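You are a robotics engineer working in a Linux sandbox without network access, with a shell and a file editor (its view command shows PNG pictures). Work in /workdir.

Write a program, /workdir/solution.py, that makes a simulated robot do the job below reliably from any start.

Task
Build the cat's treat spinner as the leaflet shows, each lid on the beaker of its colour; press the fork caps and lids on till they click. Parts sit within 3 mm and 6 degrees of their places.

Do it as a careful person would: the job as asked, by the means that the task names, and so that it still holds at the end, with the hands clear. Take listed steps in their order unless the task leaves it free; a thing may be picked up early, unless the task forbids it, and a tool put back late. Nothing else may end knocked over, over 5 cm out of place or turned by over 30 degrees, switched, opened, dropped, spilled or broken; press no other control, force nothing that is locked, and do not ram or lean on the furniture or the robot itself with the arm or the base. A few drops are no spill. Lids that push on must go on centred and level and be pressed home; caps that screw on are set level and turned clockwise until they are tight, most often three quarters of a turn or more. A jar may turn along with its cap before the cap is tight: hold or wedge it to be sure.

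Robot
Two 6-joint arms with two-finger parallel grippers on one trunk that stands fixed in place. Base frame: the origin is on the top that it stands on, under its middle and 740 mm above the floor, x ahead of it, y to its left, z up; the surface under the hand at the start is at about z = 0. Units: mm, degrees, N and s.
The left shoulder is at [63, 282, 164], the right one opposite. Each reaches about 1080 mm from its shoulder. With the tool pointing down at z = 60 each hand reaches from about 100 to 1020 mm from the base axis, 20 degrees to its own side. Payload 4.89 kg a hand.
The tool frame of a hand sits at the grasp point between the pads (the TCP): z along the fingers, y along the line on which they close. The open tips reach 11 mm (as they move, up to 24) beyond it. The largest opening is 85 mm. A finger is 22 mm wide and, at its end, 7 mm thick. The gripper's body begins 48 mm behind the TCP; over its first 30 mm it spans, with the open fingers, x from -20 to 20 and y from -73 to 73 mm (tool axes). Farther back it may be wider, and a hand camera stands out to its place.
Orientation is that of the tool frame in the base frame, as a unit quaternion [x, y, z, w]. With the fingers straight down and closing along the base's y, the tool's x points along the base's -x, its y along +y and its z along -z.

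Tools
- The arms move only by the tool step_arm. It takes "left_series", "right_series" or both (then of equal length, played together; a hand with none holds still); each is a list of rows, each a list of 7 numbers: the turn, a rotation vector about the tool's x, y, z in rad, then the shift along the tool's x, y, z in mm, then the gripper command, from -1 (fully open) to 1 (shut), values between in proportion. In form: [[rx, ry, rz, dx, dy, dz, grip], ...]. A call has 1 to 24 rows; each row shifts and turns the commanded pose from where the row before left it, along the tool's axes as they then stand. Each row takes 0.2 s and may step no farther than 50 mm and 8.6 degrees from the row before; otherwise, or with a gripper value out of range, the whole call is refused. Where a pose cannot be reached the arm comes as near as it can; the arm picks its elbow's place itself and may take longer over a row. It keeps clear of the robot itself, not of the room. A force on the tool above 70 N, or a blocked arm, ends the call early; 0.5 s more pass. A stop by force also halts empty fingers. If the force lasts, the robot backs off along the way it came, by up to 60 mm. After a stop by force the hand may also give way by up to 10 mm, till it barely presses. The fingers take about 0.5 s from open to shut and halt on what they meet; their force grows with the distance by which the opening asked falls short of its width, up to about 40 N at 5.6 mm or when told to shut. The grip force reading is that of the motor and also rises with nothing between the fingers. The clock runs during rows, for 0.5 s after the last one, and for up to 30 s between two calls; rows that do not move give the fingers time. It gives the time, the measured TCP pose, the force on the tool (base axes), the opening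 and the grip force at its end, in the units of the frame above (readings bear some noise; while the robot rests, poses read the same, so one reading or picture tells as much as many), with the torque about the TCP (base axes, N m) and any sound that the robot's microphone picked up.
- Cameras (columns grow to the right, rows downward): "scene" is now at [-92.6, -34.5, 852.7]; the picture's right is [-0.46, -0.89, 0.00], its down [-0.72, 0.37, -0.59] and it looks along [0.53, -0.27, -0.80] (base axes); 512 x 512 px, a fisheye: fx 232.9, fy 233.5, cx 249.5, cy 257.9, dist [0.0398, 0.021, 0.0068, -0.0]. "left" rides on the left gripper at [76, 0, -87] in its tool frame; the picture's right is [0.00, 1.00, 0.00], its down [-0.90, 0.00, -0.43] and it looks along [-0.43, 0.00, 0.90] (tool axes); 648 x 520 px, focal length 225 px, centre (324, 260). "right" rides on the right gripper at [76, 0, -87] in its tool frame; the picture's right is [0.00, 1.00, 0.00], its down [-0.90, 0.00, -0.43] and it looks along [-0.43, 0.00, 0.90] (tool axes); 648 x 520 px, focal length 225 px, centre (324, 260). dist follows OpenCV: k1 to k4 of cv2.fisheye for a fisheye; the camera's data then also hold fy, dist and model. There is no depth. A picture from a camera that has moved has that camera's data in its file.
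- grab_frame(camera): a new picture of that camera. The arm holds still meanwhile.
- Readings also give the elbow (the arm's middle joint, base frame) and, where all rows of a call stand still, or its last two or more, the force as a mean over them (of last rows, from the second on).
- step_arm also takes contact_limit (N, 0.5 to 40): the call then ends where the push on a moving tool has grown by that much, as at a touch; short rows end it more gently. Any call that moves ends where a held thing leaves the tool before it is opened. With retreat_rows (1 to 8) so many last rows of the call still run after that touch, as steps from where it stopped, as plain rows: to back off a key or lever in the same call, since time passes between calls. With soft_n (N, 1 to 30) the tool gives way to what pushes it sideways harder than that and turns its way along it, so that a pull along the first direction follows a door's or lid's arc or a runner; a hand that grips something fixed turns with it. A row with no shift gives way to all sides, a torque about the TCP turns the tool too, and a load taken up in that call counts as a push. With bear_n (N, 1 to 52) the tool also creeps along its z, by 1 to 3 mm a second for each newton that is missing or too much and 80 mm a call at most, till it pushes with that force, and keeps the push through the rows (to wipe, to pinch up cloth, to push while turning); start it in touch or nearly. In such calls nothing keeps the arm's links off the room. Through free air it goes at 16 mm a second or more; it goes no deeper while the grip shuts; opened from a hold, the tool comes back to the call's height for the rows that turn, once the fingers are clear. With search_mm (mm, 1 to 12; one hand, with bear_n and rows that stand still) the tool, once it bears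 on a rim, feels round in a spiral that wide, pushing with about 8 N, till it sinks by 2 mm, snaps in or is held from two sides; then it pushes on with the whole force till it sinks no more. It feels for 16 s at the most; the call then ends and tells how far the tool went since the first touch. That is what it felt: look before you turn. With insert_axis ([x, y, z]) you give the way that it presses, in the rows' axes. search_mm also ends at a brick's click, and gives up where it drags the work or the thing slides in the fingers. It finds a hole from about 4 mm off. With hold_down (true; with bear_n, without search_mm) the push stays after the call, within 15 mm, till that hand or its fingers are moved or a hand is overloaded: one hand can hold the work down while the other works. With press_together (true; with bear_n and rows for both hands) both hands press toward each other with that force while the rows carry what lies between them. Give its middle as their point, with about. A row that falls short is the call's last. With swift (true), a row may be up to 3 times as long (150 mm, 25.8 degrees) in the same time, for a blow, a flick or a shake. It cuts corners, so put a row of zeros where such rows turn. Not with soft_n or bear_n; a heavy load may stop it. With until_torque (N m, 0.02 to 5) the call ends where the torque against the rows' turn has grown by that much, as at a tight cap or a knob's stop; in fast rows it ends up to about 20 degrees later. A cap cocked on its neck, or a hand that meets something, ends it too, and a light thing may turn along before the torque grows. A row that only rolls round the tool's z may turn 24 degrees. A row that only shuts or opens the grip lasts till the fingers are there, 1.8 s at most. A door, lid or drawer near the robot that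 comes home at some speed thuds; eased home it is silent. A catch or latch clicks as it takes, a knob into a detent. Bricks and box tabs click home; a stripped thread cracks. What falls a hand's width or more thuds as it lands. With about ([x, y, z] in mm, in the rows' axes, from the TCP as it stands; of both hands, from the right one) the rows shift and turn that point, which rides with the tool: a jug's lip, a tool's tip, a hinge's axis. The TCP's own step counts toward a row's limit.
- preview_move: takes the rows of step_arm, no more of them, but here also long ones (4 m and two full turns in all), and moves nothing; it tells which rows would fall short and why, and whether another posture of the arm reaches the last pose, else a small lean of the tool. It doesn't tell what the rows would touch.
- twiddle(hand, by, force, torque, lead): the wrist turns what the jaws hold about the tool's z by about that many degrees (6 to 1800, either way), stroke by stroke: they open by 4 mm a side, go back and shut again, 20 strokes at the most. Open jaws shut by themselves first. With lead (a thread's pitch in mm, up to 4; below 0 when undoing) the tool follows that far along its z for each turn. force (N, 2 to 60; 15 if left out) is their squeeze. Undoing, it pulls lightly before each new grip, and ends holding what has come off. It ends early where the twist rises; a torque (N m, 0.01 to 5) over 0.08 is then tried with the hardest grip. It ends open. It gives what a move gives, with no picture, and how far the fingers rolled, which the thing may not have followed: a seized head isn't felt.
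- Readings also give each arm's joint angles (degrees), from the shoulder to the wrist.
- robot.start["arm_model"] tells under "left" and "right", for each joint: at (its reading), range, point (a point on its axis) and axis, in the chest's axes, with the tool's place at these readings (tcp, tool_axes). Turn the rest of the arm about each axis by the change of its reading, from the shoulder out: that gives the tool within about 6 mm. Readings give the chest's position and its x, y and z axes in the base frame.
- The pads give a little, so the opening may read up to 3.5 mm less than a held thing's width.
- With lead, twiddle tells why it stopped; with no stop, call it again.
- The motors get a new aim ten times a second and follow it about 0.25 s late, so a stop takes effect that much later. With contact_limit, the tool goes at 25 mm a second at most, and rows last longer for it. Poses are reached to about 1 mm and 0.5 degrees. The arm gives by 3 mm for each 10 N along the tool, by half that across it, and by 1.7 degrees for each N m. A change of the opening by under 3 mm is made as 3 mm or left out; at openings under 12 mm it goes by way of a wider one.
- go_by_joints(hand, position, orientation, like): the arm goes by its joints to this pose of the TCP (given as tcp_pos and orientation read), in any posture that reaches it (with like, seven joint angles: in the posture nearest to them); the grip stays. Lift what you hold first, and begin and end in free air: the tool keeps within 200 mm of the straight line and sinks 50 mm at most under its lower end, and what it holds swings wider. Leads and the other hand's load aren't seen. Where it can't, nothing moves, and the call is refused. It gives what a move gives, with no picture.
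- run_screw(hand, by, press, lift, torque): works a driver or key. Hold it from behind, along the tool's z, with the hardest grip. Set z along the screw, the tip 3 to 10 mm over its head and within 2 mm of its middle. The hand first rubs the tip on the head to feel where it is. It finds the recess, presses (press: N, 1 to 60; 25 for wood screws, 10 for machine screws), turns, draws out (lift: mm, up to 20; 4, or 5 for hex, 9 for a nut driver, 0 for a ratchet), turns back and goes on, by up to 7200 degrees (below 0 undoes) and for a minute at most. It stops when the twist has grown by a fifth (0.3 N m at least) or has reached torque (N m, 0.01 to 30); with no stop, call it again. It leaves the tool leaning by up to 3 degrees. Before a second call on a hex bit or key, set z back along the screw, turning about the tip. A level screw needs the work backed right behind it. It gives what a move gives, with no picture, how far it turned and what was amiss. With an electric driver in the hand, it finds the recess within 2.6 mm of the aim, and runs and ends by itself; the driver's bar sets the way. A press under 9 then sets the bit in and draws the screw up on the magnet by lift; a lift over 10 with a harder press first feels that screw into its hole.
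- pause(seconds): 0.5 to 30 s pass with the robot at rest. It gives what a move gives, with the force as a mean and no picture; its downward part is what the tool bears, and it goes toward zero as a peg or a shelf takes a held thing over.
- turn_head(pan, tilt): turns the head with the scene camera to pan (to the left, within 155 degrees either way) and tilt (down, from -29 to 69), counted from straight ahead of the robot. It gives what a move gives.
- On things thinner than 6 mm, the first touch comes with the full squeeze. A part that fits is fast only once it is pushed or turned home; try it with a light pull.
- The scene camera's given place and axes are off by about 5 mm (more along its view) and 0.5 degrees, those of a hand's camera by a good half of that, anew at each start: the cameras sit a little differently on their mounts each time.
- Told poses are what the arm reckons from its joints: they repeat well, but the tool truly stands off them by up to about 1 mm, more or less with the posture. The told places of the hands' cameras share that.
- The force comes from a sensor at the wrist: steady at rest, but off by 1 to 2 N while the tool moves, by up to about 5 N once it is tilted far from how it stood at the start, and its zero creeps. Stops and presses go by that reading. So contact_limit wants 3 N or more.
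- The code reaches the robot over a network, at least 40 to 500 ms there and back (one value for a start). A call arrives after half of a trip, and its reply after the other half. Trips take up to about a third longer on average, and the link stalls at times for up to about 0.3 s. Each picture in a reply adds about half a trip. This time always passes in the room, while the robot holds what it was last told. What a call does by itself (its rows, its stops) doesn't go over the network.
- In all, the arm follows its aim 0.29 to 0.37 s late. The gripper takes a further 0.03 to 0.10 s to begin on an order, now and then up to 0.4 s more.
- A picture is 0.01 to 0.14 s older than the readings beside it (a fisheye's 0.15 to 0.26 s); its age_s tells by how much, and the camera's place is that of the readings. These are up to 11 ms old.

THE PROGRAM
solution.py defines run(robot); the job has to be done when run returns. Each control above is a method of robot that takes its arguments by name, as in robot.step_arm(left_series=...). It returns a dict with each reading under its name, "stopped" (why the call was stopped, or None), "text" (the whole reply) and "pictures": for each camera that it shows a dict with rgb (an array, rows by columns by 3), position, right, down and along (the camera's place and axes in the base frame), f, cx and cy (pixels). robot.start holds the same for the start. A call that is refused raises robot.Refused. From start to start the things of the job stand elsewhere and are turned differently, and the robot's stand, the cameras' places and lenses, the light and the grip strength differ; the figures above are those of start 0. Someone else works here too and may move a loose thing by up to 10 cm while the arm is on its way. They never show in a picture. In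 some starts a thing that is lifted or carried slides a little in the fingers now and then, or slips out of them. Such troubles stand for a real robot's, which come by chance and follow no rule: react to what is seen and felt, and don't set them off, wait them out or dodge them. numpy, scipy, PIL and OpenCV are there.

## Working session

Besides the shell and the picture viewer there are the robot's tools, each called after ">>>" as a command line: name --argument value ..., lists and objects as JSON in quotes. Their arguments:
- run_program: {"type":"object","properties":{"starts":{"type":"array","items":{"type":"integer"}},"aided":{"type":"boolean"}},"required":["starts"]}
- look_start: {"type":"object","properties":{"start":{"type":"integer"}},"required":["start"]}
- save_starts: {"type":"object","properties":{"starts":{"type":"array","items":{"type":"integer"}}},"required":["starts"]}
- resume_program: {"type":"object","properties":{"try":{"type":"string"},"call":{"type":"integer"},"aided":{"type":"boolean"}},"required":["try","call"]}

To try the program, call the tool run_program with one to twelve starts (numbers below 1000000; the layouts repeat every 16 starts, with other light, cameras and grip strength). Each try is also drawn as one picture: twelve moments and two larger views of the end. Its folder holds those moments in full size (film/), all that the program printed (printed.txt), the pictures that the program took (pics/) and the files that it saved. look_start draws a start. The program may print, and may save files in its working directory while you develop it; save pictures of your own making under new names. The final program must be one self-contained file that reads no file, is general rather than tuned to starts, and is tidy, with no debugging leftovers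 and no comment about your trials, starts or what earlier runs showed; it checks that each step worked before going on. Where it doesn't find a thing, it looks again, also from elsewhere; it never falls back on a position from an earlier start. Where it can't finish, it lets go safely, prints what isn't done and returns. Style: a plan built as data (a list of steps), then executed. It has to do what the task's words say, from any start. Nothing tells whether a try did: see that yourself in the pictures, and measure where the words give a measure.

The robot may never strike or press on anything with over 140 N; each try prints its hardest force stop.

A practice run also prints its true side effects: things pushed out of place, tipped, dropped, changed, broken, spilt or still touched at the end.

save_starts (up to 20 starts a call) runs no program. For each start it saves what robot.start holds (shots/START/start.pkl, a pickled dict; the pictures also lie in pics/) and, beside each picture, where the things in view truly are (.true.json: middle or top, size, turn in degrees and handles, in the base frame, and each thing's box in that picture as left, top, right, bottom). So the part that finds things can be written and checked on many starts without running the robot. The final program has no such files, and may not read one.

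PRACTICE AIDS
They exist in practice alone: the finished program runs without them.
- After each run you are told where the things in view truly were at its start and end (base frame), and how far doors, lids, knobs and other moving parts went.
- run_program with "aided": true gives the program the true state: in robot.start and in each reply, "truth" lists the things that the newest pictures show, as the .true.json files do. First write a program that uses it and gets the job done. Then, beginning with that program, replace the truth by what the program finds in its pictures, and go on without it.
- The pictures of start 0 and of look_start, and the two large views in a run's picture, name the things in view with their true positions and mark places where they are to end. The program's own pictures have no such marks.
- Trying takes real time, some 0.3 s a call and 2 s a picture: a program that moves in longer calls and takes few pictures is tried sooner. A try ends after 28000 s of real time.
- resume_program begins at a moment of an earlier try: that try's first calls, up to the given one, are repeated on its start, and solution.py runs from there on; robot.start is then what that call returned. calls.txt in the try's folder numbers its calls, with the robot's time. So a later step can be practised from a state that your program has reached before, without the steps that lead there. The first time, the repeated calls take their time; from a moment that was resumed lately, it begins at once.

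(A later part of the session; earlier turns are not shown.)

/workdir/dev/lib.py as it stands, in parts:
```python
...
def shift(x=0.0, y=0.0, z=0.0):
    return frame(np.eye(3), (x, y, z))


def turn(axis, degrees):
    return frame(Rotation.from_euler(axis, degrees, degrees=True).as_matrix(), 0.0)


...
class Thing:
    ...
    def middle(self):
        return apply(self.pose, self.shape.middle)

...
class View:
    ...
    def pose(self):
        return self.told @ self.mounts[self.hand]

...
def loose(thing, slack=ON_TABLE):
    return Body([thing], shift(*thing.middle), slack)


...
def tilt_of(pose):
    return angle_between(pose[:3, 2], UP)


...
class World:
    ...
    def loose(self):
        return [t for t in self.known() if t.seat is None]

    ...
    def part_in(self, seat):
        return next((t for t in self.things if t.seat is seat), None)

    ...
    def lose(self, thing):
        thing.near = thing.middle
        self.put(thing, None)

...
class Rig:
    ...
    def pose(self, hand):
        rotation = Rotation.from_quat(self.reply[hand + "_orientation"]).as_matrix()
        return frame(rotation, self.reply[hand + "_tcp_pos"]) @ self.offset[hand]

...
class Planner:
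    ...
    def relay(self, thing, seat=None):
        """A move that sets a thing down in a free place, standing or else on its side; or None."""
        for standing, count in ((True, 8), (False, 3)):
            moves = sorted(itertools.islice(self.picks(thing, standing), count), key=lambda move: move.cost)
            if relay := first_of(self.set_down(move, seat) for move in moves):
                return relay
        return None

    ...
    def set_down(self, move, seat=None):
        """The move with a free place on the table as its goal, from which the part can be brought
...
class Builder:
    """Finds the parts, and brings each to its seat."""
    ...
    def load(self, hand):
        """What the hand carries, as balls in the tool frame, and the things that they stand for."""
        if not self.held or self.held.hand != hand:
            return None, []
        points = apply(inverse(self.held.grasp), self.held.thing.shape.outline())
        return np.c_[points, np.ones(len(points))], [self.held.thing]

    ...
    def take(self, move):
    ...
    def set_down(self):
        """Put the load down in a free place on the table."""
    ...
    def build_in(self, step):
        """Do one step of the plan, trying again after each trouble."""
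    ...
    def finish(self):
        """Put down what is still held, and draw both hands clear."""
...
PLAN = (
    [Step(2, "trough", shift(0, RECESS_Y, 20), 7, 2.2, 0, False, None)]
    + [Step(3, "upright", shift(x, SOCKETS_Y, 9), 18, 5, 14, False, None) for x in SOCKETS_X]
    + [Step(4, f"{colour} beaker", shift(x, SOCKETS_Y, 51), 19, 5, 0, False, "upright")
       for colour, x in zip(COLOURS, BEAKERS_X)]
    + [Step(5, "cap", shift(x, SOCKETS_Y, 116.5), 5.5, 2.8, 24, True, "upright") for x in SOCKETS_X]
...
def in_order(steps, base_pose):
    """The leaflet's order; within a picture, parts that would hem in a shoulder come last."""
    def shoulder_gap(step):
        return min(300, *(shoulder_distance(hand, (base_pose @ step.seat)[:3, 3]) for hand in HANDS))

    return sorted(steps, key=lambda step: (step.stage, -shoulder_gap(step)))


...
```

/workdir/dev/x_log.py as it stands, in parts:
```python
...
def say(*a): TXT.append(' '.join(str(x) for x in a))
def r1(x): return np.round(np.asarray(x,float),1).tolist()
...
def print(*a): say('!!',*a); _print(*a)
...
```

```bash
cd /workdir && for d in runs/03[1479]_start*; do grep -h -A3 -E "lower 6 -> .*, [5-9]\.[0-9]\] clicks 0" $d/trace.txt | grep -v -E "^--|load|aim" | cut -c1-150 | sed "s|^|${d:5} |" ; done | head -150
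```

```text
031_start113    lower 6 -> [-0.4, 1.2, 8.0] clicks 0
031_start113     * 436 [('bear_n', 24), ('search_mm', 4)] stopped in row 3 (right hand): it sank and bears again, or is held from two sides; the commanded pose is 
031_start113    released 
031_start113 STEP yellow lid call 440 pic 123 t=658
031_start115    lower 6 -> [1.2, 0.2, 5.7] clicks 0
031_start115     * 348 [('contact_limit', 24)] None snap F [-2.6, -2.6, 22.7] w 56.8 
031_start115    lower 24 -> [1.2, 0.7, -0.6] clicks 1
031_start115    released 
031_start119    lower 6 -> [0.2, 0.8, 5.9] clicks 0
031_start119 !! cap: the cap stuck 6 mm above its seat
031_start119    lower 6 -> [0.6, -0.6, 7.7] clicks 0
031_start119     * 428 [('bear_n', 24), ('search_mm', 4)] stopped in row 3 (left hand): it sank and bears again, or is held from two sides; the commanded pose is n
031_start119    released 
031_start119 STEP red lid call 432 pic 112 t=704
031_start119    lower 6 -> [-0.0, 0.9, 5.3] clicks 0
031_start119    lower 24 -> [1.2, 0.5, -3.0] clicks 0
031_start119    released 
031_start119    sits red lid [0.3, -0.5, 2.5, -0.1, -0.0, -0.0] ev 0.83/35
031_start125    lower 6 -> [1.2, -0.4, 5.0] clicks 0
031_start125    released 
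031_start125    sits cap [-0.2, 0.1, 1.5, 0.1, -0.7, 1.0] ev 0.90/48
031_start125    PRESS
034_start132    lower 6 -> [-0.7, -1.0, 5.8] clicks 0
034_start132     * 365 [('contact_limit', 24)] None snap F [-3.4, 0.6, 21.9] w 56.8 
034_start132    lower 24 -> [1.2, -0.5, -1.1] clicks 1
034_start132    released 
034_start133    lower 6 -> [0.2, -0.0, 5.7] clicks 0
034_start133    lower 24 -> [0.2, -0.5, -3.0] clicks 0
034_start133    released 
034_start133    sits red lid [0.0, -0.2, 2.3, 0.9, -0.1, -0.0] ev 0.87/36
034_start134    lower 6 -> [-0.7, 0.4, 6.1] clicks 0
034_start134 !! cap: the cap stuck 3 mm above its seat
034_start134    lower 6 -> [0.5, 1.0, 8.3] clicks 0
034_start134    released 
034_start134    sits blue lid [-0.5, -0.0, 2.3, -0.1, 0.0, 0.1] ev 0.90/35
034_start134    PRESS
034_start137    lower 6 -> [-0.2, 0.4, 5.2] clicks 0
034_start137     * 334 [('contact_limit', 24)] None snap F [-0.7, -0.8, 21.2] w 56.3 
034_start137    lower 24 -> [1.6, 0.2, -2.3] clicks 1
034_start137    released 
034_start138    lower 6 -> [0.9, 0.7, 6.5] clicks 0
034_start138 !! cap: the cap stuck 6 mm above its seat
034_start138    lower 6 -> [0.5, -0.4, 5.8] clicks 0
034_start138     . 533 [('contact_limit', 24)] touch  F [0.5, -2.1, -0.9] w 56.4 
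034_start138    lower 24 -> [0.4, 0.0, 3.7] clicks 0
034_start138    released 
034_start139    lower 6 -> [0.3, 1.1, 6.1] clicks 0
034_start139     * 58 [('bear_n', 10), ('search_mm', 4)] stopped in row 3 (right hand): it sank and bears again, or is held from two sides; the commanded pose is n
034_start139    released 
034_start139    sits trough [0.2, -0.1, -1.4, 0.5, 0.1, -0.1] ev 0.92/128
034_start140    lower 6 -> [0.4, 0.4, 5.6] clicks 0
034_start140     * 300 [('bear_n', 24), ('search_mm', 4)] stopped in row 3 (right hand): it sank and bears again, or is held from two sides; the commanded pose is 
034_start140    released 
034_start140 STEP cap call 304 pic 82 t=497
037_start143    lower 6 -> [0.1, 0.2, 5.0] clicks 0
037_start143     . 422 [('contact_limit', 24)] touch  F [0.0, -0.5, 3.0] w 56.8 
037_start143    lower 24 -> [0.3, 1.4, 5.2] clicks 0
037_start143    released 
037_start145    lower 6 -> [0.1, 0.0, 7.5] clicks 0
037_start145     * 400 [('bear_n', 24), ('search_mm', 4)] stopped in row 3 (left hand): it sank and bears again, or is held from two sides; the commanded pose is n
037_start145    released 
037_start145 STEP blue lid call 404 pic 107 t=700
037_start146    lower 6 -> [0.4, -0.0, 6.2] clicks 0
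037_start146     * 56 [('bear_n', 10), ('search_mm', 4)] stopped in row 3 (right hand): it sank and bears again, or is held from two sides; the commanded pose is n
037_start146    released 
037_start146    sits trough [-0.0, 0.2, -0.3, -0.2, 0.2, 0.2] ev 0.91/128
037_start146    lower 6 -> [0.0, -0.9, 5.8] clicks 0
037_start146     * 408 [('contact_limit', 24)] touch snap F [-0.2, 0.6, 1.7] w 56.8 
037_start146    lower 24 -> [0.5, -0.8, 0.9] clicks 1
037_start146    released 
037_start146    lower 6 -> [0.1, -0.9, 8.0] clicks 0
037_start146     * 431 [('bear_n', 24), ('search_mm', 4)] stopped in row 3 (left hand): it sank and bears again, or is held from two sides; the commanded pose is n
037_start146    released 
037_start146 END t=663 calls 437 pics 115 simtime 611.4
037_start150    lower 6 -> [-0.2, 0.8, 5.0] clicks 0
037_start150     * 58 [('bear_n', 10), ('search_mm', 4)] stopped in row 3 (right hand): it sank and bears again, or is held from two sides; the commanded pose is n
037_start150    released 
037_start150    sits trough [0.2, 0.1, -1.3, 0.0, 0.4, -0.2] ev 0.88/128
037_start151    lower 6 -> [-0.2, 0.7, 7.4] clicks 0
037_start151     * 376 [('bear_n', 24), ('search_mm', 4)] stopped in row 3 (left hand): it sank and bears again, or is held from two sides; the commanded pose is n
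037_start151    released 
037_start151 STEP blue lid call 380 pic 97 t=827
037_start157    lower 6 -> [0.4, 0.4, 6.9] clicks 0
037_start157     * 98 [('bear_n', 10), ('search_mm', 4)] stopped in row 3 (left hand): it sank and bears again, or is held from two sides; the commanded pose is no
037_start157    released 
037_start157    sits trough [0.1, -2.1, -4.4, 1.2, -0.6, -0.1] ev 0.59/128
037_start157    lower 6 -> [1.1, 0.0, 5.9] clicks 0
037_start157 !! cap: the cap stuck 6 mm above its seat
037_start157    lower 6 -> [0.4, -0.5, 6.4] clicks 0
037_start157     * 318 [('bear_n', 24), ('search_mm', 4)] stopped in row 3 (left hand): it sank and bears again, or is held from two sides; the commanded pose is n
037_start157    released 
037_start157 STEP cap call 322 pic 85 t=573
037_start157    lower 6 -> [-0.1, 0.2, 6.5] clicks 0
037_start157     * 390 [('bear_n', 24), ('search_mm', 4)] stopped in row 3 (left hand): it sank and bears again, or is held from two sides; the commanded pose is n
037_start157    released 
037_start157 STEP red lid call 394 pic 102 t=681
037_start157    lower 6 -> [0.2, -0.8, 5.9] clicks 0
037_start157     * 415 [('contact_limit', 24)] None snap F [0.6, 1.7, 23.7] w 55.9 
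037_start157    lower 24 -> [0.5, -0.7, -1.3] clicks 1
037_start157    released 
039_start163    lower 6 -> [0.5, 0.2, 6.4] clicks 0
039_start163 !! cap: the cap stopped +6 mm from the height of its seat
039_start163    lower 6 -> [0.7, 0.2, 5.9] clicks 0
039_start163 !! cap: the cap stopped +6 mm from the height of its seat
039_start163    lower 6 -> [0.1, 0.8, 6.2] clicks 0
039_start163 !! cap: the cap stopped +6 mm from the height of its seat
039_start163    lower 6 -> [1.0, 0.5, 7.0] clicks 0
039_start163 !! cap: the cap stopped +7 mm from the height of its seat
039_start163     . 349 [('contact_limit', 4)] touch  F [0.5, 0.4, 0.4] w 36.8 
039_start163    lower 6 -> [1.0, 0.1, 6.4] clicks 0
039_start163     * 373 [('bear_n', 24), ('search_mm', 4)] stopped in row 3 (right hand): it sank and bears again, or is held from two sides; the commanded pose is 
039_start163    released 
039_start163 STEP cap call 377 pic 99 t=1062
039_start163    lower 6 -> [0.4, -0.8, 6.3] clicks 0
039_start163     * 398 [('bear_n', 24), ('search_mm', 4)] stopped in row 3 (left hand): it sank and bears again, or is held from two sides; the commanded pose is n
039_start163    released 
039_start163 STEP red lid call 402 pic 105 t=1123
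039_start164    lower 6 -> [0.6, 0.5, 5.4] clicks 0
039_start164    released 
039_start164    sits trough [0.0, 0.2, -0.8, 0.2, -0.6, -0.1] ev 0.93/128
039_start164 STEP upright call 61 pic 20 t=191
039_start165    lower 6 -> [0.4, 0.4, 5.0] clicks 0
039_start165    released 
039_start165    sits cap [0.2, -0.1, 1.1, -0.0, 0.1, -0.4] ev 0.60/48
039_start165    PRESS
039_start169    lower 6 -> [0.7, -0.4, 5.8] clicks 0
039_start169 !! cap: the cap stopped +6 mm from the height of its seat
039_start174    lower 6 -> [0.0, 0.2, 6.1] clicks 0
039_start174     * 333 [('bear_n', 24), ('search_mm', 4)] stopped in row 3 (right hand): it sank and bears again, or is held from two sides; the commanded pose is 
039_start174    released 
039_start174 STEP red lid call 337 pic 91 t=737
039_start174    lower 6 -> [0.3, -0.1, 5.3] clicks 0
039_start174     . 411 [('contact_limit', 24)] touch  F [0.0, -0.1, 3.7] w 56.9 
039_start174    lower 24 -> [0.8, -0.9, 4.6] clicks 0
039_start174     * 412 [('bear_n', 24), ('search_mm', 4)] stopped in row 3 (left hand): it sank and bears again, or is held from two sides; the commanded pose is n
```

```bash
cd /workdir && timeout 200 python3 - <<'E'
import pickle,numpy as np
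LOG,ST=pickle.load(open('runs/039_start164/log.pkl','rb'))
for k,s in ST.items():
    p=s['poses'][0]; print(k,p[:2,3].round(1),np.degrees(np.arctan2(p[1,0],p[0,0])).round(1))
E
sed -n 1,14p runs/039_start164/trace.txt | cut -c1-200
```

```text
34 [332.2  32.9] 90.8
61 [325.8  28.1] 88.3
85 [326.2  28.2] 88.2
108 [325.9  28. ] 88.3
132 [326.1  28. ] 88.2
156 [327.  29.] 88.1
179 [327.1  29.6] 88.2
202 [326.   28.3] 88.2
249 [327.5  29.5] 88.2
273 [327.   29.8] 88.5
296 [327.1  30. ] 88.2
319 [327.3  29.7] 88.3
344 [327.3  29.2] 88.2
387 [327.2  29.7] 88.3
411 [327.3  29.5] 88.3
survey 14 t=108 778.0 742.0 {'left': [-0.1, 2.6, 1.6, -0.0, 0.4, 0.1], 'right': [-1.0, 2.3, -2.2, -0.0, -0.0, 0.4]} lost []
STEP trough call 34 pic 14 t=108
 take trough [79.2, 206.0, 11.0] right cost 0.8 tilt 0/0 park (-90, 360, 400) 
   ref  16 [-1.0, -0.3, -0.4, -0.0, 0.0, -0.1] ev 0.57/114 
   took: moved [-1.3, -2.3] w 49.9
   load 17 [-0.1, -0.0, 0.0, -0.0, 0.1, -0.0] ev 0.71/114 
   aim base [-0.8, 0.7, 0.7, -0.0, 0.0, 0.1] ev 0.98/101 host [0.0, 0.0] 
   load 18 [0.0, 0.0, 0.3, 0.0, -0.1, -0.0] ev 0.65/114 
   aim base [-0.0, 0.1, -0.2, 0.0, -0.1, -0.0] ev 0.93/73 host [0.0, 0.0] 
    . 56 [('contact_limit', 6)] touch  F [-1.3, 0.3, 0.4] w 49.9 
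   lower 6 -> [0.6, 0.5, 5.4] clicks 0
   released 
   sits trough [0.0, 0.2, -0.8, 0.2, -0.6, -0.1] ev 0.93/128
STEP upright call 61 pic 20 t=191
```

View /workdir/runs/039_start163/film.png

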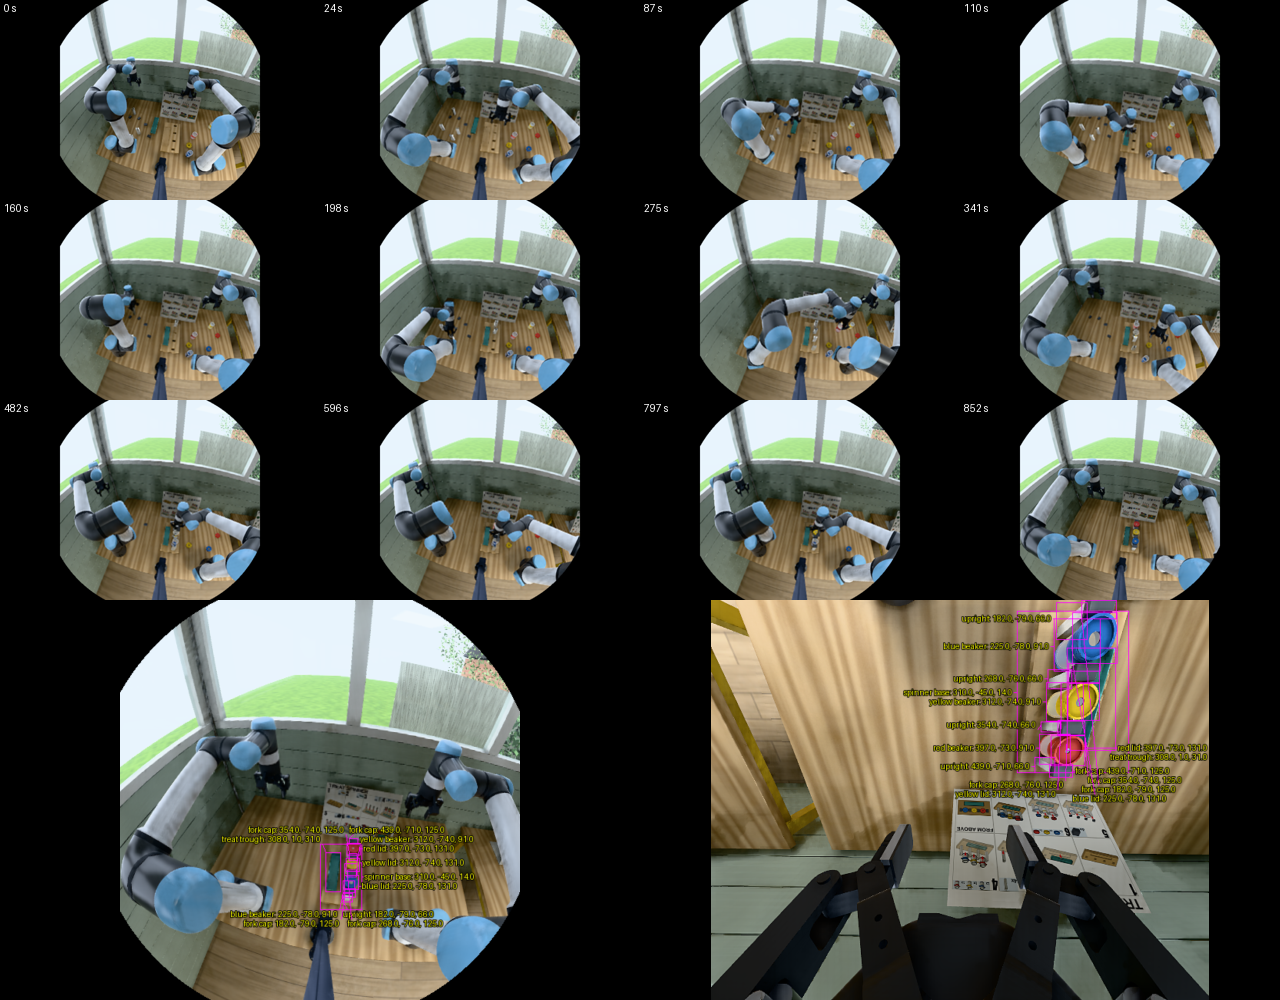

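```bash
cd /workdir && for d in runs/0[23]*_start*; do [ -f $d/trace.txt ] || continue; grep -h -A6 -E "^!!.*not in the fingers" $d/trace.txt | grep -E "^!!|^ take|examine" | cut -c1-150 | sed "s|^|${d:5} |" ; done | head -120
```

```text
020_start3 !! trough: the trough is not in the fingers
020_start3  examine [414.9, 144.7, 169.6] pic 17 call 47
020_start3  take trough [414.7, 158.3, 11.0] left cost 0.5 tilt 0/0 park (0, 360, 400) 
020_start3 !! red beaker: the red beaker is not in the fingers
020_start3  examine [393.0, -131.0, 206.3] pic 59 call 200
020_start3  take red beaker [373.6, -198.2, 40.0] right cost 0.6 tilt 0/0 park (0, 360, 400) 
028_start15 !! upright: the upright is not in the fingers
028_start15  examine [277.1, 37.0, 265.9] pic 46 call 147
028_start15  take upright [162.4, 207.4, 56.5] right cost 2.0 tilt 14/14 park (25, 360, 400) 
028_start15 !! upright: the upright is not in the fingers
028_start15  examine [375.0, 108.4, 145.6] pic 59 call 196
028_start15  take upright [377.9, 108.2, 15.0] left cost 7.0 tilt 30/59 park (25, 360, 400) relay [380.0, 106.0, 0.0]
028_start7 !! blue beaker: the blue beaker is not in the fingers
028_start7  examine [441.3, -450.9, 200.9] pic 59 call 202
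028_start7  take blue beaker [283.3, -363.6, 25.6] left cost 11.8 tilt 2/89 park (0, 230, 580) relay [382.6, 142.0, 25.6]
028_start7 !! blue beaker: things are not as they were round the blue beaker
028_start7  examine [283.3, -363.6, 25.6] pic 64 call 215
028_start7  take blue beaker [310.7, -379.1, 25.6] left cost 14.0 tilt 30/59 park (25, 360, 400) relay [348.0, 162.0, 0.0]
030_start102 !! trough: the trough is not in the fingers
030_start102  examine [325.8, 156.8, 165.6] pic 17 call 49
030_start102  take trough [330.3, 218.9, 11.0] right cost 0.6 tilt 0/0 park (0, 230, 580) 
030_start107 !! upright: the upright is not in the fingers
030_start107  examine [439.0, 368.8, 205.8] pic 59 call 160
030_start107  take upright [512.0, 582.9, 56.5] left cost 0.9 tilt 0/0 park (0, 360, 400) 
030_start107 !! upright: things are not as they were round the upright
030_start107  examine [512.0, 582.9, 56.5] pic 64 call 171
030_start107  take upright [510.8, 583.1, 56.5] left cost 1.2 tilt 14/14 park (0, 360, 400) 
030_start107 !! upright: things are not as they were round the upright
030_start107 !! cap: the cap is not in the fingers
030_start107  examine [406.1, 181.7, 188.5] pic 138 call 437
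030_start107  take cap [462.0, 305.3, 8.5] left cost 0.6 tilt 0/0 park (-25, 360, 400) 
030_start111 !! yellow beaker: the blue lid is not in the fingers
030_start111  examine [384.8, 177.5, 16.7] pic 95 call 330
030_start111  take yellow beaker [291.7, 87.5, 40.0] right cost 0.4 tilt 0/0 park (0, 360, 400) 
031_start119 !! yellow lid: the yellow lid is not in the fingers
031_start119  examine [337.3, -512.2, 148.1] pic 97 call 369
031_start119  take yellow lid [339.2, -507.0, 8.0] left cost 3.1 tilt 30/29 park (30, 230, 580) 
031_start119 !! yellow lid: the left arm has no way to [ 197. -122.  212.]
034_start138 !! upright: the upright is not in the fingers
034_start138  examine [433.7, -54.0, 219.7] pic 41 call 141
034_start138  take upright [534.5, 96.6, 9.0] left cost 10.4 tilt 29/59 park (0, 360, 400) relay [472.0, 64.0, 0.0]
034_start138 !! blue beaker: the blue beaker is not in the fingers
034_start138  examine [490.7, -368.0, 200.2] pic 71 call 255
034_start138  take blue beaker [409.8, -619.1, 25.6] right cost 7.5 tilt 45/44 park (0, 360, 400) relay [412.0, -626.0, 0.0]
039_start165 !! blue beaker: the blue beaker is not in the fingers
039_start165  examine [355.4, -481.2, 180.1] pic 59 call 212
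039_start165  take blue beaker [354.7, -481.9, 40.0] right cost 0.7 tilt 0/0 park (0, 360, 400) 
039_start165 !! blue beaker: the blue beaker is not in the fingers
039_start165  examine [414.5, -291.1, 211.6] pic 66 call 234
039_start165  take blue beaker [413.4, -394.1, 40.0] right cost 1.1 tilt 14/14 park (0, 360, 400) 
039_start165 !! cap: the cap is not in the fingers
039_start165  examine [169.2, 527.1, 21.7] pic 97 call 351
039_start165  take cap [167.9, 525.0, 8.5] left cost 2.4 tilt 29/29 park (-50, 360, 400) 
039_start169 !! trough: the trough is not in the fingers
039_start169  examine [289.1, 302.0, 159.8] pic 17 call 49
039_start169  take trough [290.9, 303.5, 11.0] right cost 0.7 tilt 0/0 park (0, 230, 580) 
039_start170 !! red beaker: the red beaker is not in the fingers
039_start170  examine [466.5, -361.3, 179.8] pic 47 call 164
039_start170  take red beaker [415.3, -325.0, 25.4] right cost 8.0 tilt 30/59 park (0, 360, 400) relay [498.0, -364.0, 0.0]
```

```bash
cd /workdir && ls -la --time-style=full-iso dev/x_flip.py dev/x_resume.py runs/038_start151 runs/037_start151/trace.txt | cut -c24-140; cat dev/x_flip.py; cat dev/x_resume.py; cut -c1-200 runs/038_start151/trace.txt | tail -60; cat runs/038_start151/printed.txt
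```

```text
t  1144 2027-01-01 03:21:06.533617336 +0000 dev/x_flip.py
t   756 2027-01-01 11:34:31.927994643 +0000 dev/x_resume.py
t 12752 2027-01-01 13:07:38.295695269 +0000 runs/037_start151/trace.txt



ent    4096 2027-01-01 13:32:01.302957038 +0000 .
ent    4096 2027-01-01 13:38:26.330971111 +0000 ..
ent    6897 1970-01-01 00:00:00.000000000 +0000 calls.txt
ent    4096 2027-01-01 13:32:01.274957037 +0000 film
ent 1076527 1970-01-01 00:00:00.000000000 +0000 film.png
ent    2276 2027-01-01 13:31:32.410955982 +0000 printed.txt
ent  103678 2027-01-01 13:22:06.143544481 +0000 solution.py
def _run(robot):
    B=Builder(robot); B.survey(); W=B.world
    def flip(t): t.pose=t.pose@shift(*t.shape.middle)@turn('x',180)@shift(*-t.shape.middle)
    for name in FLIPS:
        t=min([x for x in W.loose() if x.name==name],key=lambda x:np.linalg.norm(x.middle[:2]-(450,0)))
        for rnd in range(2):
            say('STEP flip',name,rnd,'call',robot.n,'pic',len(LOG)); flip(t)
            for k in range(5):
                try:
                    if t.pose is None:
                        B.find(name); say('  refound',t.pose is not None and r1(t.pose[2,:3]))
                        if t.pose is None: break
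                    if not B.held:
                        if tilt_of(t.pose)<1: break
                        m=B.planner.relay(t)
                        if m is None: say('no relay'); break
                        B.take(m)
                    B.set_down()
                except Trouble as e: print(e)
            if t.pose is None: break
            if rnd==0:
                B.examine(t.middle); say('  pics to',len(LOG),r1(t.middle),terr(t,B.truth))
    B.finish()
FLIPS=['red lid','cap','yellow lid','red beaker']
RUN,CALL,SHIFT,LIMIT=@@
def _run(robot):
    robot.start=robot.last=robot.pause(seconds=0.5)
    B=Builder(robot); st=pickle.load(open(f'/workdir/runs/{RUN}/log.pkl','rb'))[1][CALL]; W=B.world
    W.mounts.update(st['mounts']); W.far,W.left,W.measured=st['far'],st['left'],True
    for t,p,s in zip(W.things,st['poses'],st['seats']):
        t.pose=p; t.seat=None if s is None else next(x.seat for x in PLAN if x.part==t.name and np.allclose(x.seat,s))
    B.planner.parked=st['pans']; B.rig.opening=st['opening']
    steps=[s for s in in_order(PLAN,W.base.pose) if not W.part_in(s.seat)]
    W.put(W.base,W.base.pose@flat(*SHIFT))
    try:
        for s in steps[:LIMIT]: B.build_in(s)
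    except (Trouble,Impasse) as e: print('Stopped',e)
    B.finish()
[ 12. 233. 167.] [391. 611. 399.] [87.9, 24.9, 0.0, 88.2, 115.9, 104.8, 79.0]
now ([88.0, 25.0, 88.0, 116.0, 105.0, 79.0], [(0, 'wrist1', 'upper'), (5, 'forearm', 'upper'), (14, 'wrist2', 'upper'), (35, 'wrist2', 'mast')])
(0, 0, 1) 0 row 6 uld meet the other arm [88.0, 23.0, 84.0, 109.0, 105.0, 79.0] [(-18, 'wrist3', 'elbow'), (-11, 'wrist1', 'upper'), (-11, 'wrist2', 'elbow'), (39, 'wrist2', 'mast')]
(0, -1, 1) 0 row 7  meet the robot's body [88.0, 15.0, 93.0, 111.0, 105.0, 79.0] [(-8, 'wrist2', 'mast'), (0, 'wrist1', 'mast'), (9, 'wrist3', 'elbow'), (-8, 'wrist2', 'mast')]
(-1, -1, 1) 0 row 7  meet the robot's body [93.0, 17.0, 91.0, 109.0, 105.0, 84.0] [(-25, 'wrist2', 'mast'), (-15, 'wrist1', 'mast'), (36, 'wrist1', 'upper'), (-25, 'wrist2', 'mast')]
(1, -1, 1) 0 row 9 uld meet the other arm [80.0, 11.0, 96.0, 112.0, 104.0, 71.0] [(-34, 'wrist2', 'upper'), (-28, 'wrist3', 'upper'), (-26, 'wrist3', 'elbow'), (31, 'wrist2', 'mast')]
(-1, 0, 1) 0 row 10 uld meet the other arm [95.0, 24.0, 77.0, 102.0, 105.0, 86.0] [(-13, 'wrist1', 'upper'), (-10, 'wrist1', 'elbow'), (-3, 'forearm', 'upper'), (30, 'wrist2', 'mast')]
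(1, 0, 0.5) 0 row 7 uld meet the other arm [83.0, 23.0, 87.0, 114.0, 104.0, 74.0] [(-46, 'wrist2', 'upper'), (-41, 'wrist3', 'upper'), (-41, 'hand', 'upper'), (59, 'wrist2', 'mast')]
(0, 1, 0.3) 0 row 6 uld meet the other arm [88.0, 30.0, 78.0, 111.0, 105.0, 79.0] [(-48, 'wrist1', 'upper'), (-43, 'forearm', 'upper'), (-9, 'wrist3', 'elbow'), (82, 'wrist2', 'mast')]
(0, -1, 0.4) 0 row 7  meet the robot's body [88.0, 17.0, 96.0, 116.0, 105.0, 79.0] [(-13, 'wrist2', 'mast'), (-4, 'wrist1', 'mast'), (26, 'wrist2', 'upper'), (-13, 'wrist2', 'mast')]
(0, -0.3, 0.3) 4 row 22  meet the robot's body [88.0, 16.0, 93.0, 111.0, 105.0, 167.0] [(-6, 'wrist2', 'mast'), (1, 'wrist1', 'mast'), (4, 'hand', 'upper'), (-6, 'wrist2', 'mast')]
(0, -0.3, 0.3) -4 row 22  meet the robot's body [88.0, 16.0, 93.0, 111.0, 105.0, -9.0] [(-6, 'wrist2', 'mast'), (1, 'wrist1', 'mast'), (7, 'hand', 'upper'), (-6, 'wrist2', 'mast')]
(-1, -1, 0.4) 0 row 7  meet the robot's body [93.0, 18.0, 94.0, 113.0, 105.0, 84.0] [(-25, 'wrist2', 'mast'), (-15, 'wrist1', 'mast'), (45, 'wrist1', 'upper'), (-25, 'wrist2', 'mast')]
(1, -1, 0.4) 0 ok (-21, 'wrist2', 'upper')cut: runs/038_start151/trace.txt: No such file or directory
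```

```bash
cd /workdir && grep -l "STEP flip" runs/*/trace.txt; for f in $(grep -l "STEP flip" runs/*/trace.txt); do echo == $f; grep -E "STEP flip|take|!!|no relay|refound|pics to|released" $f | cut -c1-190; done | head -120
```

```text
runs/021_start2/trace.txt
runs/021_start8/trace.txt
== runs/021_start2/trace.txt
STEP flip red lid 0 call 34 pic 14
 take red lid [86.7, -200.9, 8.0] right cost 16.1 tilt 45/135 park (0, 360, 400) relay [28.9, -68.0, 28.3]
!! the place for the red lid is out of reach
   released ([-3.1, 0.7, -4.3], 0, 90.1, 90)
 take red lid [24.2, 55.6, 28.3] right cost 18.7 tilt 15/105 park (30, 230, 580) relay [26.0, 62.9, 28.3]
!! things are not as they were round the red lid
  refound [-0.3, 1.0, 0.0]
 take red lid [24.4, 54.8, 28.3] right cost 9.4 tilt 30/59 park (30, 230, 580) relay [112.0, 56.0, 0.0]
!! things are not as they were round the red lid
  refound [0.1, 1.0, -0.0]
 take red lid [23.8, 55.4, 28.4] right cost 11.5 tilt 45/45 park (30, 230, 580) relay [22.0, 56.0, 0.0]
!! the place for the red lid is out of reach
  pics to 68 [22.4, 125.0, 201.6] ([-0.6, -1.0, -2.4], 0, 45.6, 45)
STEP flip red lid 1 call 185 pic 68
!! the place for the red lid is out of reach
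!! the place for the red lid is out of reach
!! the place for the red lid is out of reach
!! the place for the red lid is out of reach
!! the place for the red lid is out of reach
STEP flip cap 0 call 205 pic 68
!! the place for the red lid is out of reach
!! the place for the red lid is out of reach
!! the place for the red lid is out of reach
!! the place for the red lid is out of reach
!! the place for the red lid is out of reach
  pics to 72 [141.3, -63.9, 8.5] ([0.3, 0.1, -0.5], 0.3, 180.0, 0)
STEP flip cap 1 call 234 pic 72
   released ([-2.3, 3.3, -0.2], 0, 0.3, 0)
STEP flip yellow lid 0 call 244 pic 74
 take yellow lid [319.3, -376.8, 8.0] right cost 16.0 tilt 44/135 park (30, 230, 580) relay [566.0, -370.9, 28.3]
   released ([2.0, 3.2, -1.7], 0, 90.0, 90)
 take yellow lid [557.8, -367.6, 28.3] right cost 3.6 tilt 60/29 park (30, 230, 580) relay [562.0, -364.0, 0.0]
!! there is no room to take the yellow lid so
 take yellow lid [560.0, -367.9, 28.3] right cost 4.0 tilt 45/45 park (30, 230, 580) relay [562.0, -364.0, 0.0]
   released ([-1.7, -0.2, 3.3], 0, 0.4, 180)
  pics to 89 [561.2, -363.3, 8.0] ([-1.8, -0.3, 0.0], 0, 0.0, 180)
STEP flip yellow lid 1 call 309 pic 89
 take yellow lid [561.2, -363.3, 8.0] right cost 15.7 tilt 44/135 park (30, 230, 580) relay [567.7, -369.7, 28.3]
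   released ([-2.7, -1.2, -2.0], 0, 89.9, 90)
 take yellow lid [562.8, -363.0, 28.3] right cost 3.9 tilt 44/44 park (30, 230, 580) relay [562.0, -364.0, 0.0]
   released ([-1.0, 0.8, -0.4], 0, 0.1, 0)
STEP flip red beaker 0 call 355 pic 99
 take red beaker [435.0, -427.1, 40.0] left cost 15.9 tilt 60/119 park (0, 360, 400) relay [373.4, -413.6, 31.8]
!! things are not as they were round the red beaker
  refound [0.0, 0.0, 1.0]
  pics to 108 [434.5, -425.7, 40.0] ([-1.5, 0.3, 0.0], -0.2, 0.0, 0)
STEP flip red beaker 1 call 381 pic 108
 take red beaker [434.5, -425.7, 40.0] left cost 16.0 tilt 59/119 park (0, 360, 400) relay [377.4, -404.0, 25.6]
!! the left arm did not get to [ 433. -306.  121.]
 take red beaker [434.5, -425.7, 40.0] left cost 19.5 tilt 60/119 park (0, 360, 400) relay [373.4, -413.6, 31.8]
!! things are not as they were round the red beaker
  refound [-0.0, -0.0, 1.0]
== runs/021_start8/trace.txt
STEP flip red lid 0 call 34 pic 14
 take red lid [147.3, -603.6, 8.0] right cost 16.1 tilt 44/135 park (0, 360, 400) relay [176.0, -768.0, 28.3]
   released ([3.3, -1.3, -3.0], 0, 90.0, 90)
 take red lid [174.5, -760.0, 28.3] right cost 7.3 tilt 14/74 park (0, 360, 400) relay [176.0, -768.0, 28.3]
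   released ([3.2, -3.2, -0.6], 0, 90.0, 90)
 take red lid [173.7, -759.8, 28.3] right cost 7.3 tilt 14/74 park (0, 360, 400) relay [176.0, -768.0, 28.3]
   released ([-3.7, -8.1, -4.8], 0, 89.9, 90)
 take red lid [180.3, -754.4, 28.3] right cost 7.3 tilt 15/74 park (0, 360, 400) relay [176.0, -768.0, 28.3]
   released ([4.0, -3.8, -0.6], 0, 89.9, 90)
 take red lid [173.4, -760.4, 28.3] right cost 7.3 tilt 14/74 park (0, 360, 400) relay [176.0, -768.0, 28.3]
   released ([4.8, -3.1, -1.0], 0, 90.2, 90)
  pics to 43 [171.7, -760.4, 28.3] ([0.7, -3.4, -0.7], 0, 90.0, 90)
STEP flip red lid 1 call 153 pic 43
 take red lid [171.7, -760.4, 28.3] right cost 3.2 tilt 60/30 park (0, 360, 400) relay [176.0, -760.0, 0.0]
   released ([0.7, -1.0, 2.0], 0, 0.1, 0)
STEP flip cap 0 call 175 pic 48
 take cap [271.3, 9.2, 8.5] right cost 16.5 tilt 45/135 park (25, 360, 400) relay [363.4, -5.8, 11.8]
   released ([-1.4, -2.1, 0.2], 9.8, 89.9, 90)
 take cap [356.2, -8.9, 11.8] right cost 5.5 tilt 29/59 park (25, 360, 400) relay [356.0, -10.0, 0.0]
   released ([-0.3, -0.8, -3.1], 0.1, 0.3, 180)
  pics to 62 [359.5, -7.3, 8.5] ([2.5, 1.7, -0.5], 0.6, 0.0, 180)
STEP flip cap 1 call 235 pic 62
 take cap [359.5, -7.3, 8.5] right cost 18.5 tilt 45/135 park (25, 360, 400) relay [363.4, -5.8, 18.4]
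   released ([0.8, -1.0, -5.7], -0.2, 89.9, 90)
 take cap [356.9, -7.4, 18.4] right cost 6.5 tilt 29/59 park (25, 360, 400) relay [356.0, -10.0, 0.0]
   released ([1.3, 0.2, -4.7], 0.1, 0.2, 0)
STEP flip yellow lid 0 call 282 pic 72
 take yellow lid [174.3, -504.6, 8.0] right cost 16.2 tilt 44/135 park (25, 360, 400) relay [480.0, -76.9, 28.3]
   released ([-1.1, -1.7, -1.5], 0, 90.0, 90)
 take yellow lid [479.4, -67.8, 28.3] left cost 5.5 tilt 44/45 park (0, 360, 400) relay [476.0, -70.0, 0.0]
!! there is no room to take the yellow lid so
 take yellow lid [478.8, -69.6, 28.3] left cost 7.5 tilt 14/75 park (0, 360, 400) relay [482.9, -74.0, 28.3]
   released ([3.8, -3.8, -4.2], 0, 90.1, 90)
 take yellow lid [474.1, -66.8, 28.3] right cost 4.0 tilt 60/29 park (25, 360, 400) relay [476.0, -70.0, 0.0]
!! there is no room to take the yellow lid so
 take yellow lid [474.9, -67.9, 28.3] right cost 5.8 tilt 45/45 park (25, 360, 400) relay [476.0, -70.0, 0.0]
   released ([1.2, -0.3, 2.0], 0, 0.5, 180)
  pics to 93 [476.9, -69.5, 8.0] ([2.9, 0.5, 0.0], 0, 0.0, 180)
STEP flip yellow lid 1 call 372 pic 93
 take yellow lid [476.9, -69.5, 8.0] right cost 15.8 tilt 45/135 park (25, 360, 400) relay [480.0, -76.9, 28.3]
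   released ([2.6, 1.4, -4.6], 0, 89.8, 90)
 take yellow lid [475.1, -72.3, 28.3] right cost 4.5 tilt 44/44 park (0, 360, 400) relay [476.0, -70.0, 0.0]
   released ([1.6, 0.5, 1.7], 0, 0.1, 0)
STEP flip red beaker 0 call 420 pic 103
 take red beaker [448.0, -407.6, 40.0] right cost 15.9 tilt 60/119 park (0, 360, 400) relay [666.4, -618.6, 31.8]
!! things are not as they were round the red beaker
  refound [-0.0, -0.0, 1.0]
  pics to 112 [447.7, -408.0, 40.0] ([1.7, -1.0, -0.0], 0.1, 0.0, 0)
STEP flip red beaker 1 call 444 pic 112
 take red beaker [447.7, -408.0, 40.0] right cost 16.0 tilt 60/119 park (0, 360, 400) relay [656.0, -620.0, 25.6]
!! things are not as they were round the red beaker
  refound [-0.0, -0.0, 1.0]
```

```bash
cd /workdir && cat > dev/x_flip2.py <<'E'
RUN,CALL,FLIPS=@@
def _run(robot):
    robot.start=robot.last=robot.pause(seconds=0.5)
    B=Builder(robot); st=pickle.load(open(f'/workdir/runs/{RUN}/log.pkl','rb'))[1][CALL]; W=B.world
    W.mounts.update(st['mounts']); W.far,W.left,W.measured=st['far'],st['left'],True
    for t,p,s in zip(W.things,st['poses'],st['seats']):
        t.pose=p; t.seat=None if s is None else next(x.seat for x in PLAN if x.part==t.name and np.allclose(x.seat,s))
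    B.planner.parked=st['pans']; B.rig.opening=st['opening']
    steps=[s for s in in_order(PLAN,W.base.pose) if not W.part_in(s.seat)]
    done=[]
    for name in FLIPS:
        t=min([x for x in W.loose() if x.name==name],key=lambda x:np.linalg.norm(x.middle[:2]-(450,0)))
        say('STEP flip',name,'call',robot.n,'pic',len(LOG))
        t.pose=t.pose@shift(*t.shape.middle)@turn('x',180)@shift(*-t.shape.middle)
        for k in range(6):
            try:
                if t.pose is None: break
                if not B.held:
                    if tilt_of(t.pose)<1: break
                    m=B.planner.relay(t)
                    if m is None: say('no relay'); break
                    B.take(m)
                B.set_down()
            except Trouble as e: print(e)
        done.append(t)
    for t in done:
        if t.pose is not None: say('flipped',t.name,r1(t.middle),r1(tilt_of(t.pose))); W.lose(t)
    try:
        for s in steps: B.build_in(s)
    except (Trouble,Impasse) as e: print('Stopped',e)
    B.finish()
E
for s in 168 174 173; do grep -E "^STEP (cap|red lid)" runs/039_start$s/trace.txt | sed "s/^/$s /"; done; head -3 runs/039_start168/calls.txt; cat dev/build.py
```

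```text
168 STEP cap call 221 pic 62 t=468
168 STEP cap call 244 pic 68 t=517
168 STEP cap call 267 pic 74 t=571
168 STEP cap call 292 pic 80 t=621
168 STEP red lid call 316 pic 86 t=671
174 STEP cap call 239 pic 67 t=509
174 STEP cap call 263 pic 73 t=560
174 STEP cap call 286 pic 79 t=610
174 STEP cap call 310 pic 85 t=659
174 STEP red lid call 337 pic 91 t=737
173 STEP cap call 266 pic 72 t=549
173 STEP cap call 292 pic 78 t=601
173 STEP cap call 315 pic 84 t=649
173 STEP cap call 338 pic 90 t=696
173 STEP red lid call 387 pic 101 t=794
1 1.2 s step_arm
2 2.4 s step_arm
3 4.6 s step_arm
import sys,glob
parts=[open(f).read().rstrip('\n') for f in sorted(glob.glob('/workdir/dev/src/*.py'))]
open('/workdir/dev/lib.py','w').write('\n\n\n'.join(parts)+'\n')
parts+=[open(f).read().rstrip('\n') for f in sys.argv[1:]]
open('/workdir/solution.py','w').write('\n\n\n'.join(parts)+'\n')
```

```bash
cd /workdir && sed "s/@@/'039_start168',292,['cap','red lid','blue lid']/" dev/x_flip2.py > /tmp/xf.py && python3 dev/build.py dev/x_log.py /tmp/xf.py
```

```text
(no output)
```

>>> resume_program --try "039_start168" --call 292 --aided true

```text
start 168: the program ran to its end; ended at 1505 s after 659 calls; force stops 0; side effects: none; picture: runs/040_start168/film.png
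truly, at the start (base frame, mm): spinner base middle [298.0, -182.0, 14.0], turned -27.0 degrees; treat trough middle [416.0, 170.0, 11.0], turned -74.0 degrees; upright middle [278.0, 202.0, 57.0], turned -87.0 degrees; upright middle [541.0, 17.0, 57.0], turned -8.0 degrees; upright middle [316.0, 263.0, 57.0], turned 172.0 degrees; upright middle [450.0, 347.0, 57.0], turned 89.0 degrees; red beaker middle [446.0, -407.0, 40.0], turned -56.0 degrees; yellow beaker middle [348.0, -393.0, 40.0], turned 106.0 degrees; blue beaker middle [494.0, -556.0, 40.0], turned -124.0 degrees; fork cap middle [270.0, 9.0, 9.0], turned -50.0 degrees; fork cap middle [523.0, 214.0, 9.0], turned 156.0 degrees; fork cap middle [272.0, 97.0, 9.0], turned 75.0 degrees; fork cap middle [388.0, 354.0, 9.0], turned -76.0 degrees; red lid middle [144.0, -604.0, 8.0], turned -100.0 degrees; blue lid middle [336.0, -563.0, 8.0], turned 42.0 degrees; leaflet middle [647.0, -236.0, 133.0], turned -94.0 degrees
truly, at the end (base frame, mm): spinner base middle [298.0, -182.0, 14.0], turned -27.0 degrees; treat trough middle [277.0, -223.0, 31.0], turned -27.0 degrees; upright middle [350.0, -175.0, 66.0], turned -27.0 degrees; upright middle [273.0, -136.0, 66.0], turned -27.0 degrees; upright middle [196.0, -97.0, 66.0], turned 153.0 degrees; upright middle [426.0, -214.0, 66.0], turned -27.0 degrees; red beaker middle [235.0, -117.0, 91.0], turned -27.0 degrees; yellow beaker middle [311.0, -155.0, 91.0], turned 153.0 degrees; blue beaker middle [389.0, -194.0, 91.0], turned -27.0 degrees; fork cap middle [273.0, -136.0, 125.0], turned 153.0 degrees; fork cap middle [350.0, -175.0, 125.0], turned 154.0 degrees; fork cap middle [196.0, -97.0, 125.0], turned -27.0 degrees; fork cap middle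 [426.0, -214.0, 125.0], turned 153.0 degrees; red lid middle [457.0, -48.0, 8.0], turned 131.0 degrees; yellow lid middle [172.0, -504.0, 8.0], turned -113.0 degrees; blue lid middle [341.0, 7.0, 29.0], turned 150.0 degrees
there is no room to take the red lid so
red lid: the red lid does not sit in its place
red lid: the red lid stopped +6 mm from the height of its seat
red lid: the red lid stopped +6 mm from the height of its seat
red lid: the red lid stopped +6 mm from the height of its seat
red lid: the red lid stopped +7 mm from the height of its seat
red lid: the red lid stopped +6 mm from the height of its seat
red lid: the red lid stopped +6 mm from the height of its seat
red lid: the red lid stopped +5 mm from the height of its seat
red lid: the red lid stopped +5 mm from the height of its seat
red lid: the red lid stopped +8 mm from the height of its seat
red lid: the red lid stopped +6 mm from the height of its seat
red lid: the red lid stopped +6 mm from the height of its seat
red lid: the red lid stopped +6 mm from the height of its seat
red lid: the red lid stopped +4 mm from the height of its seat
red lid: the red lid stopped +7 mm from the height of its seat
Stopped the red lid could not be built in
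```

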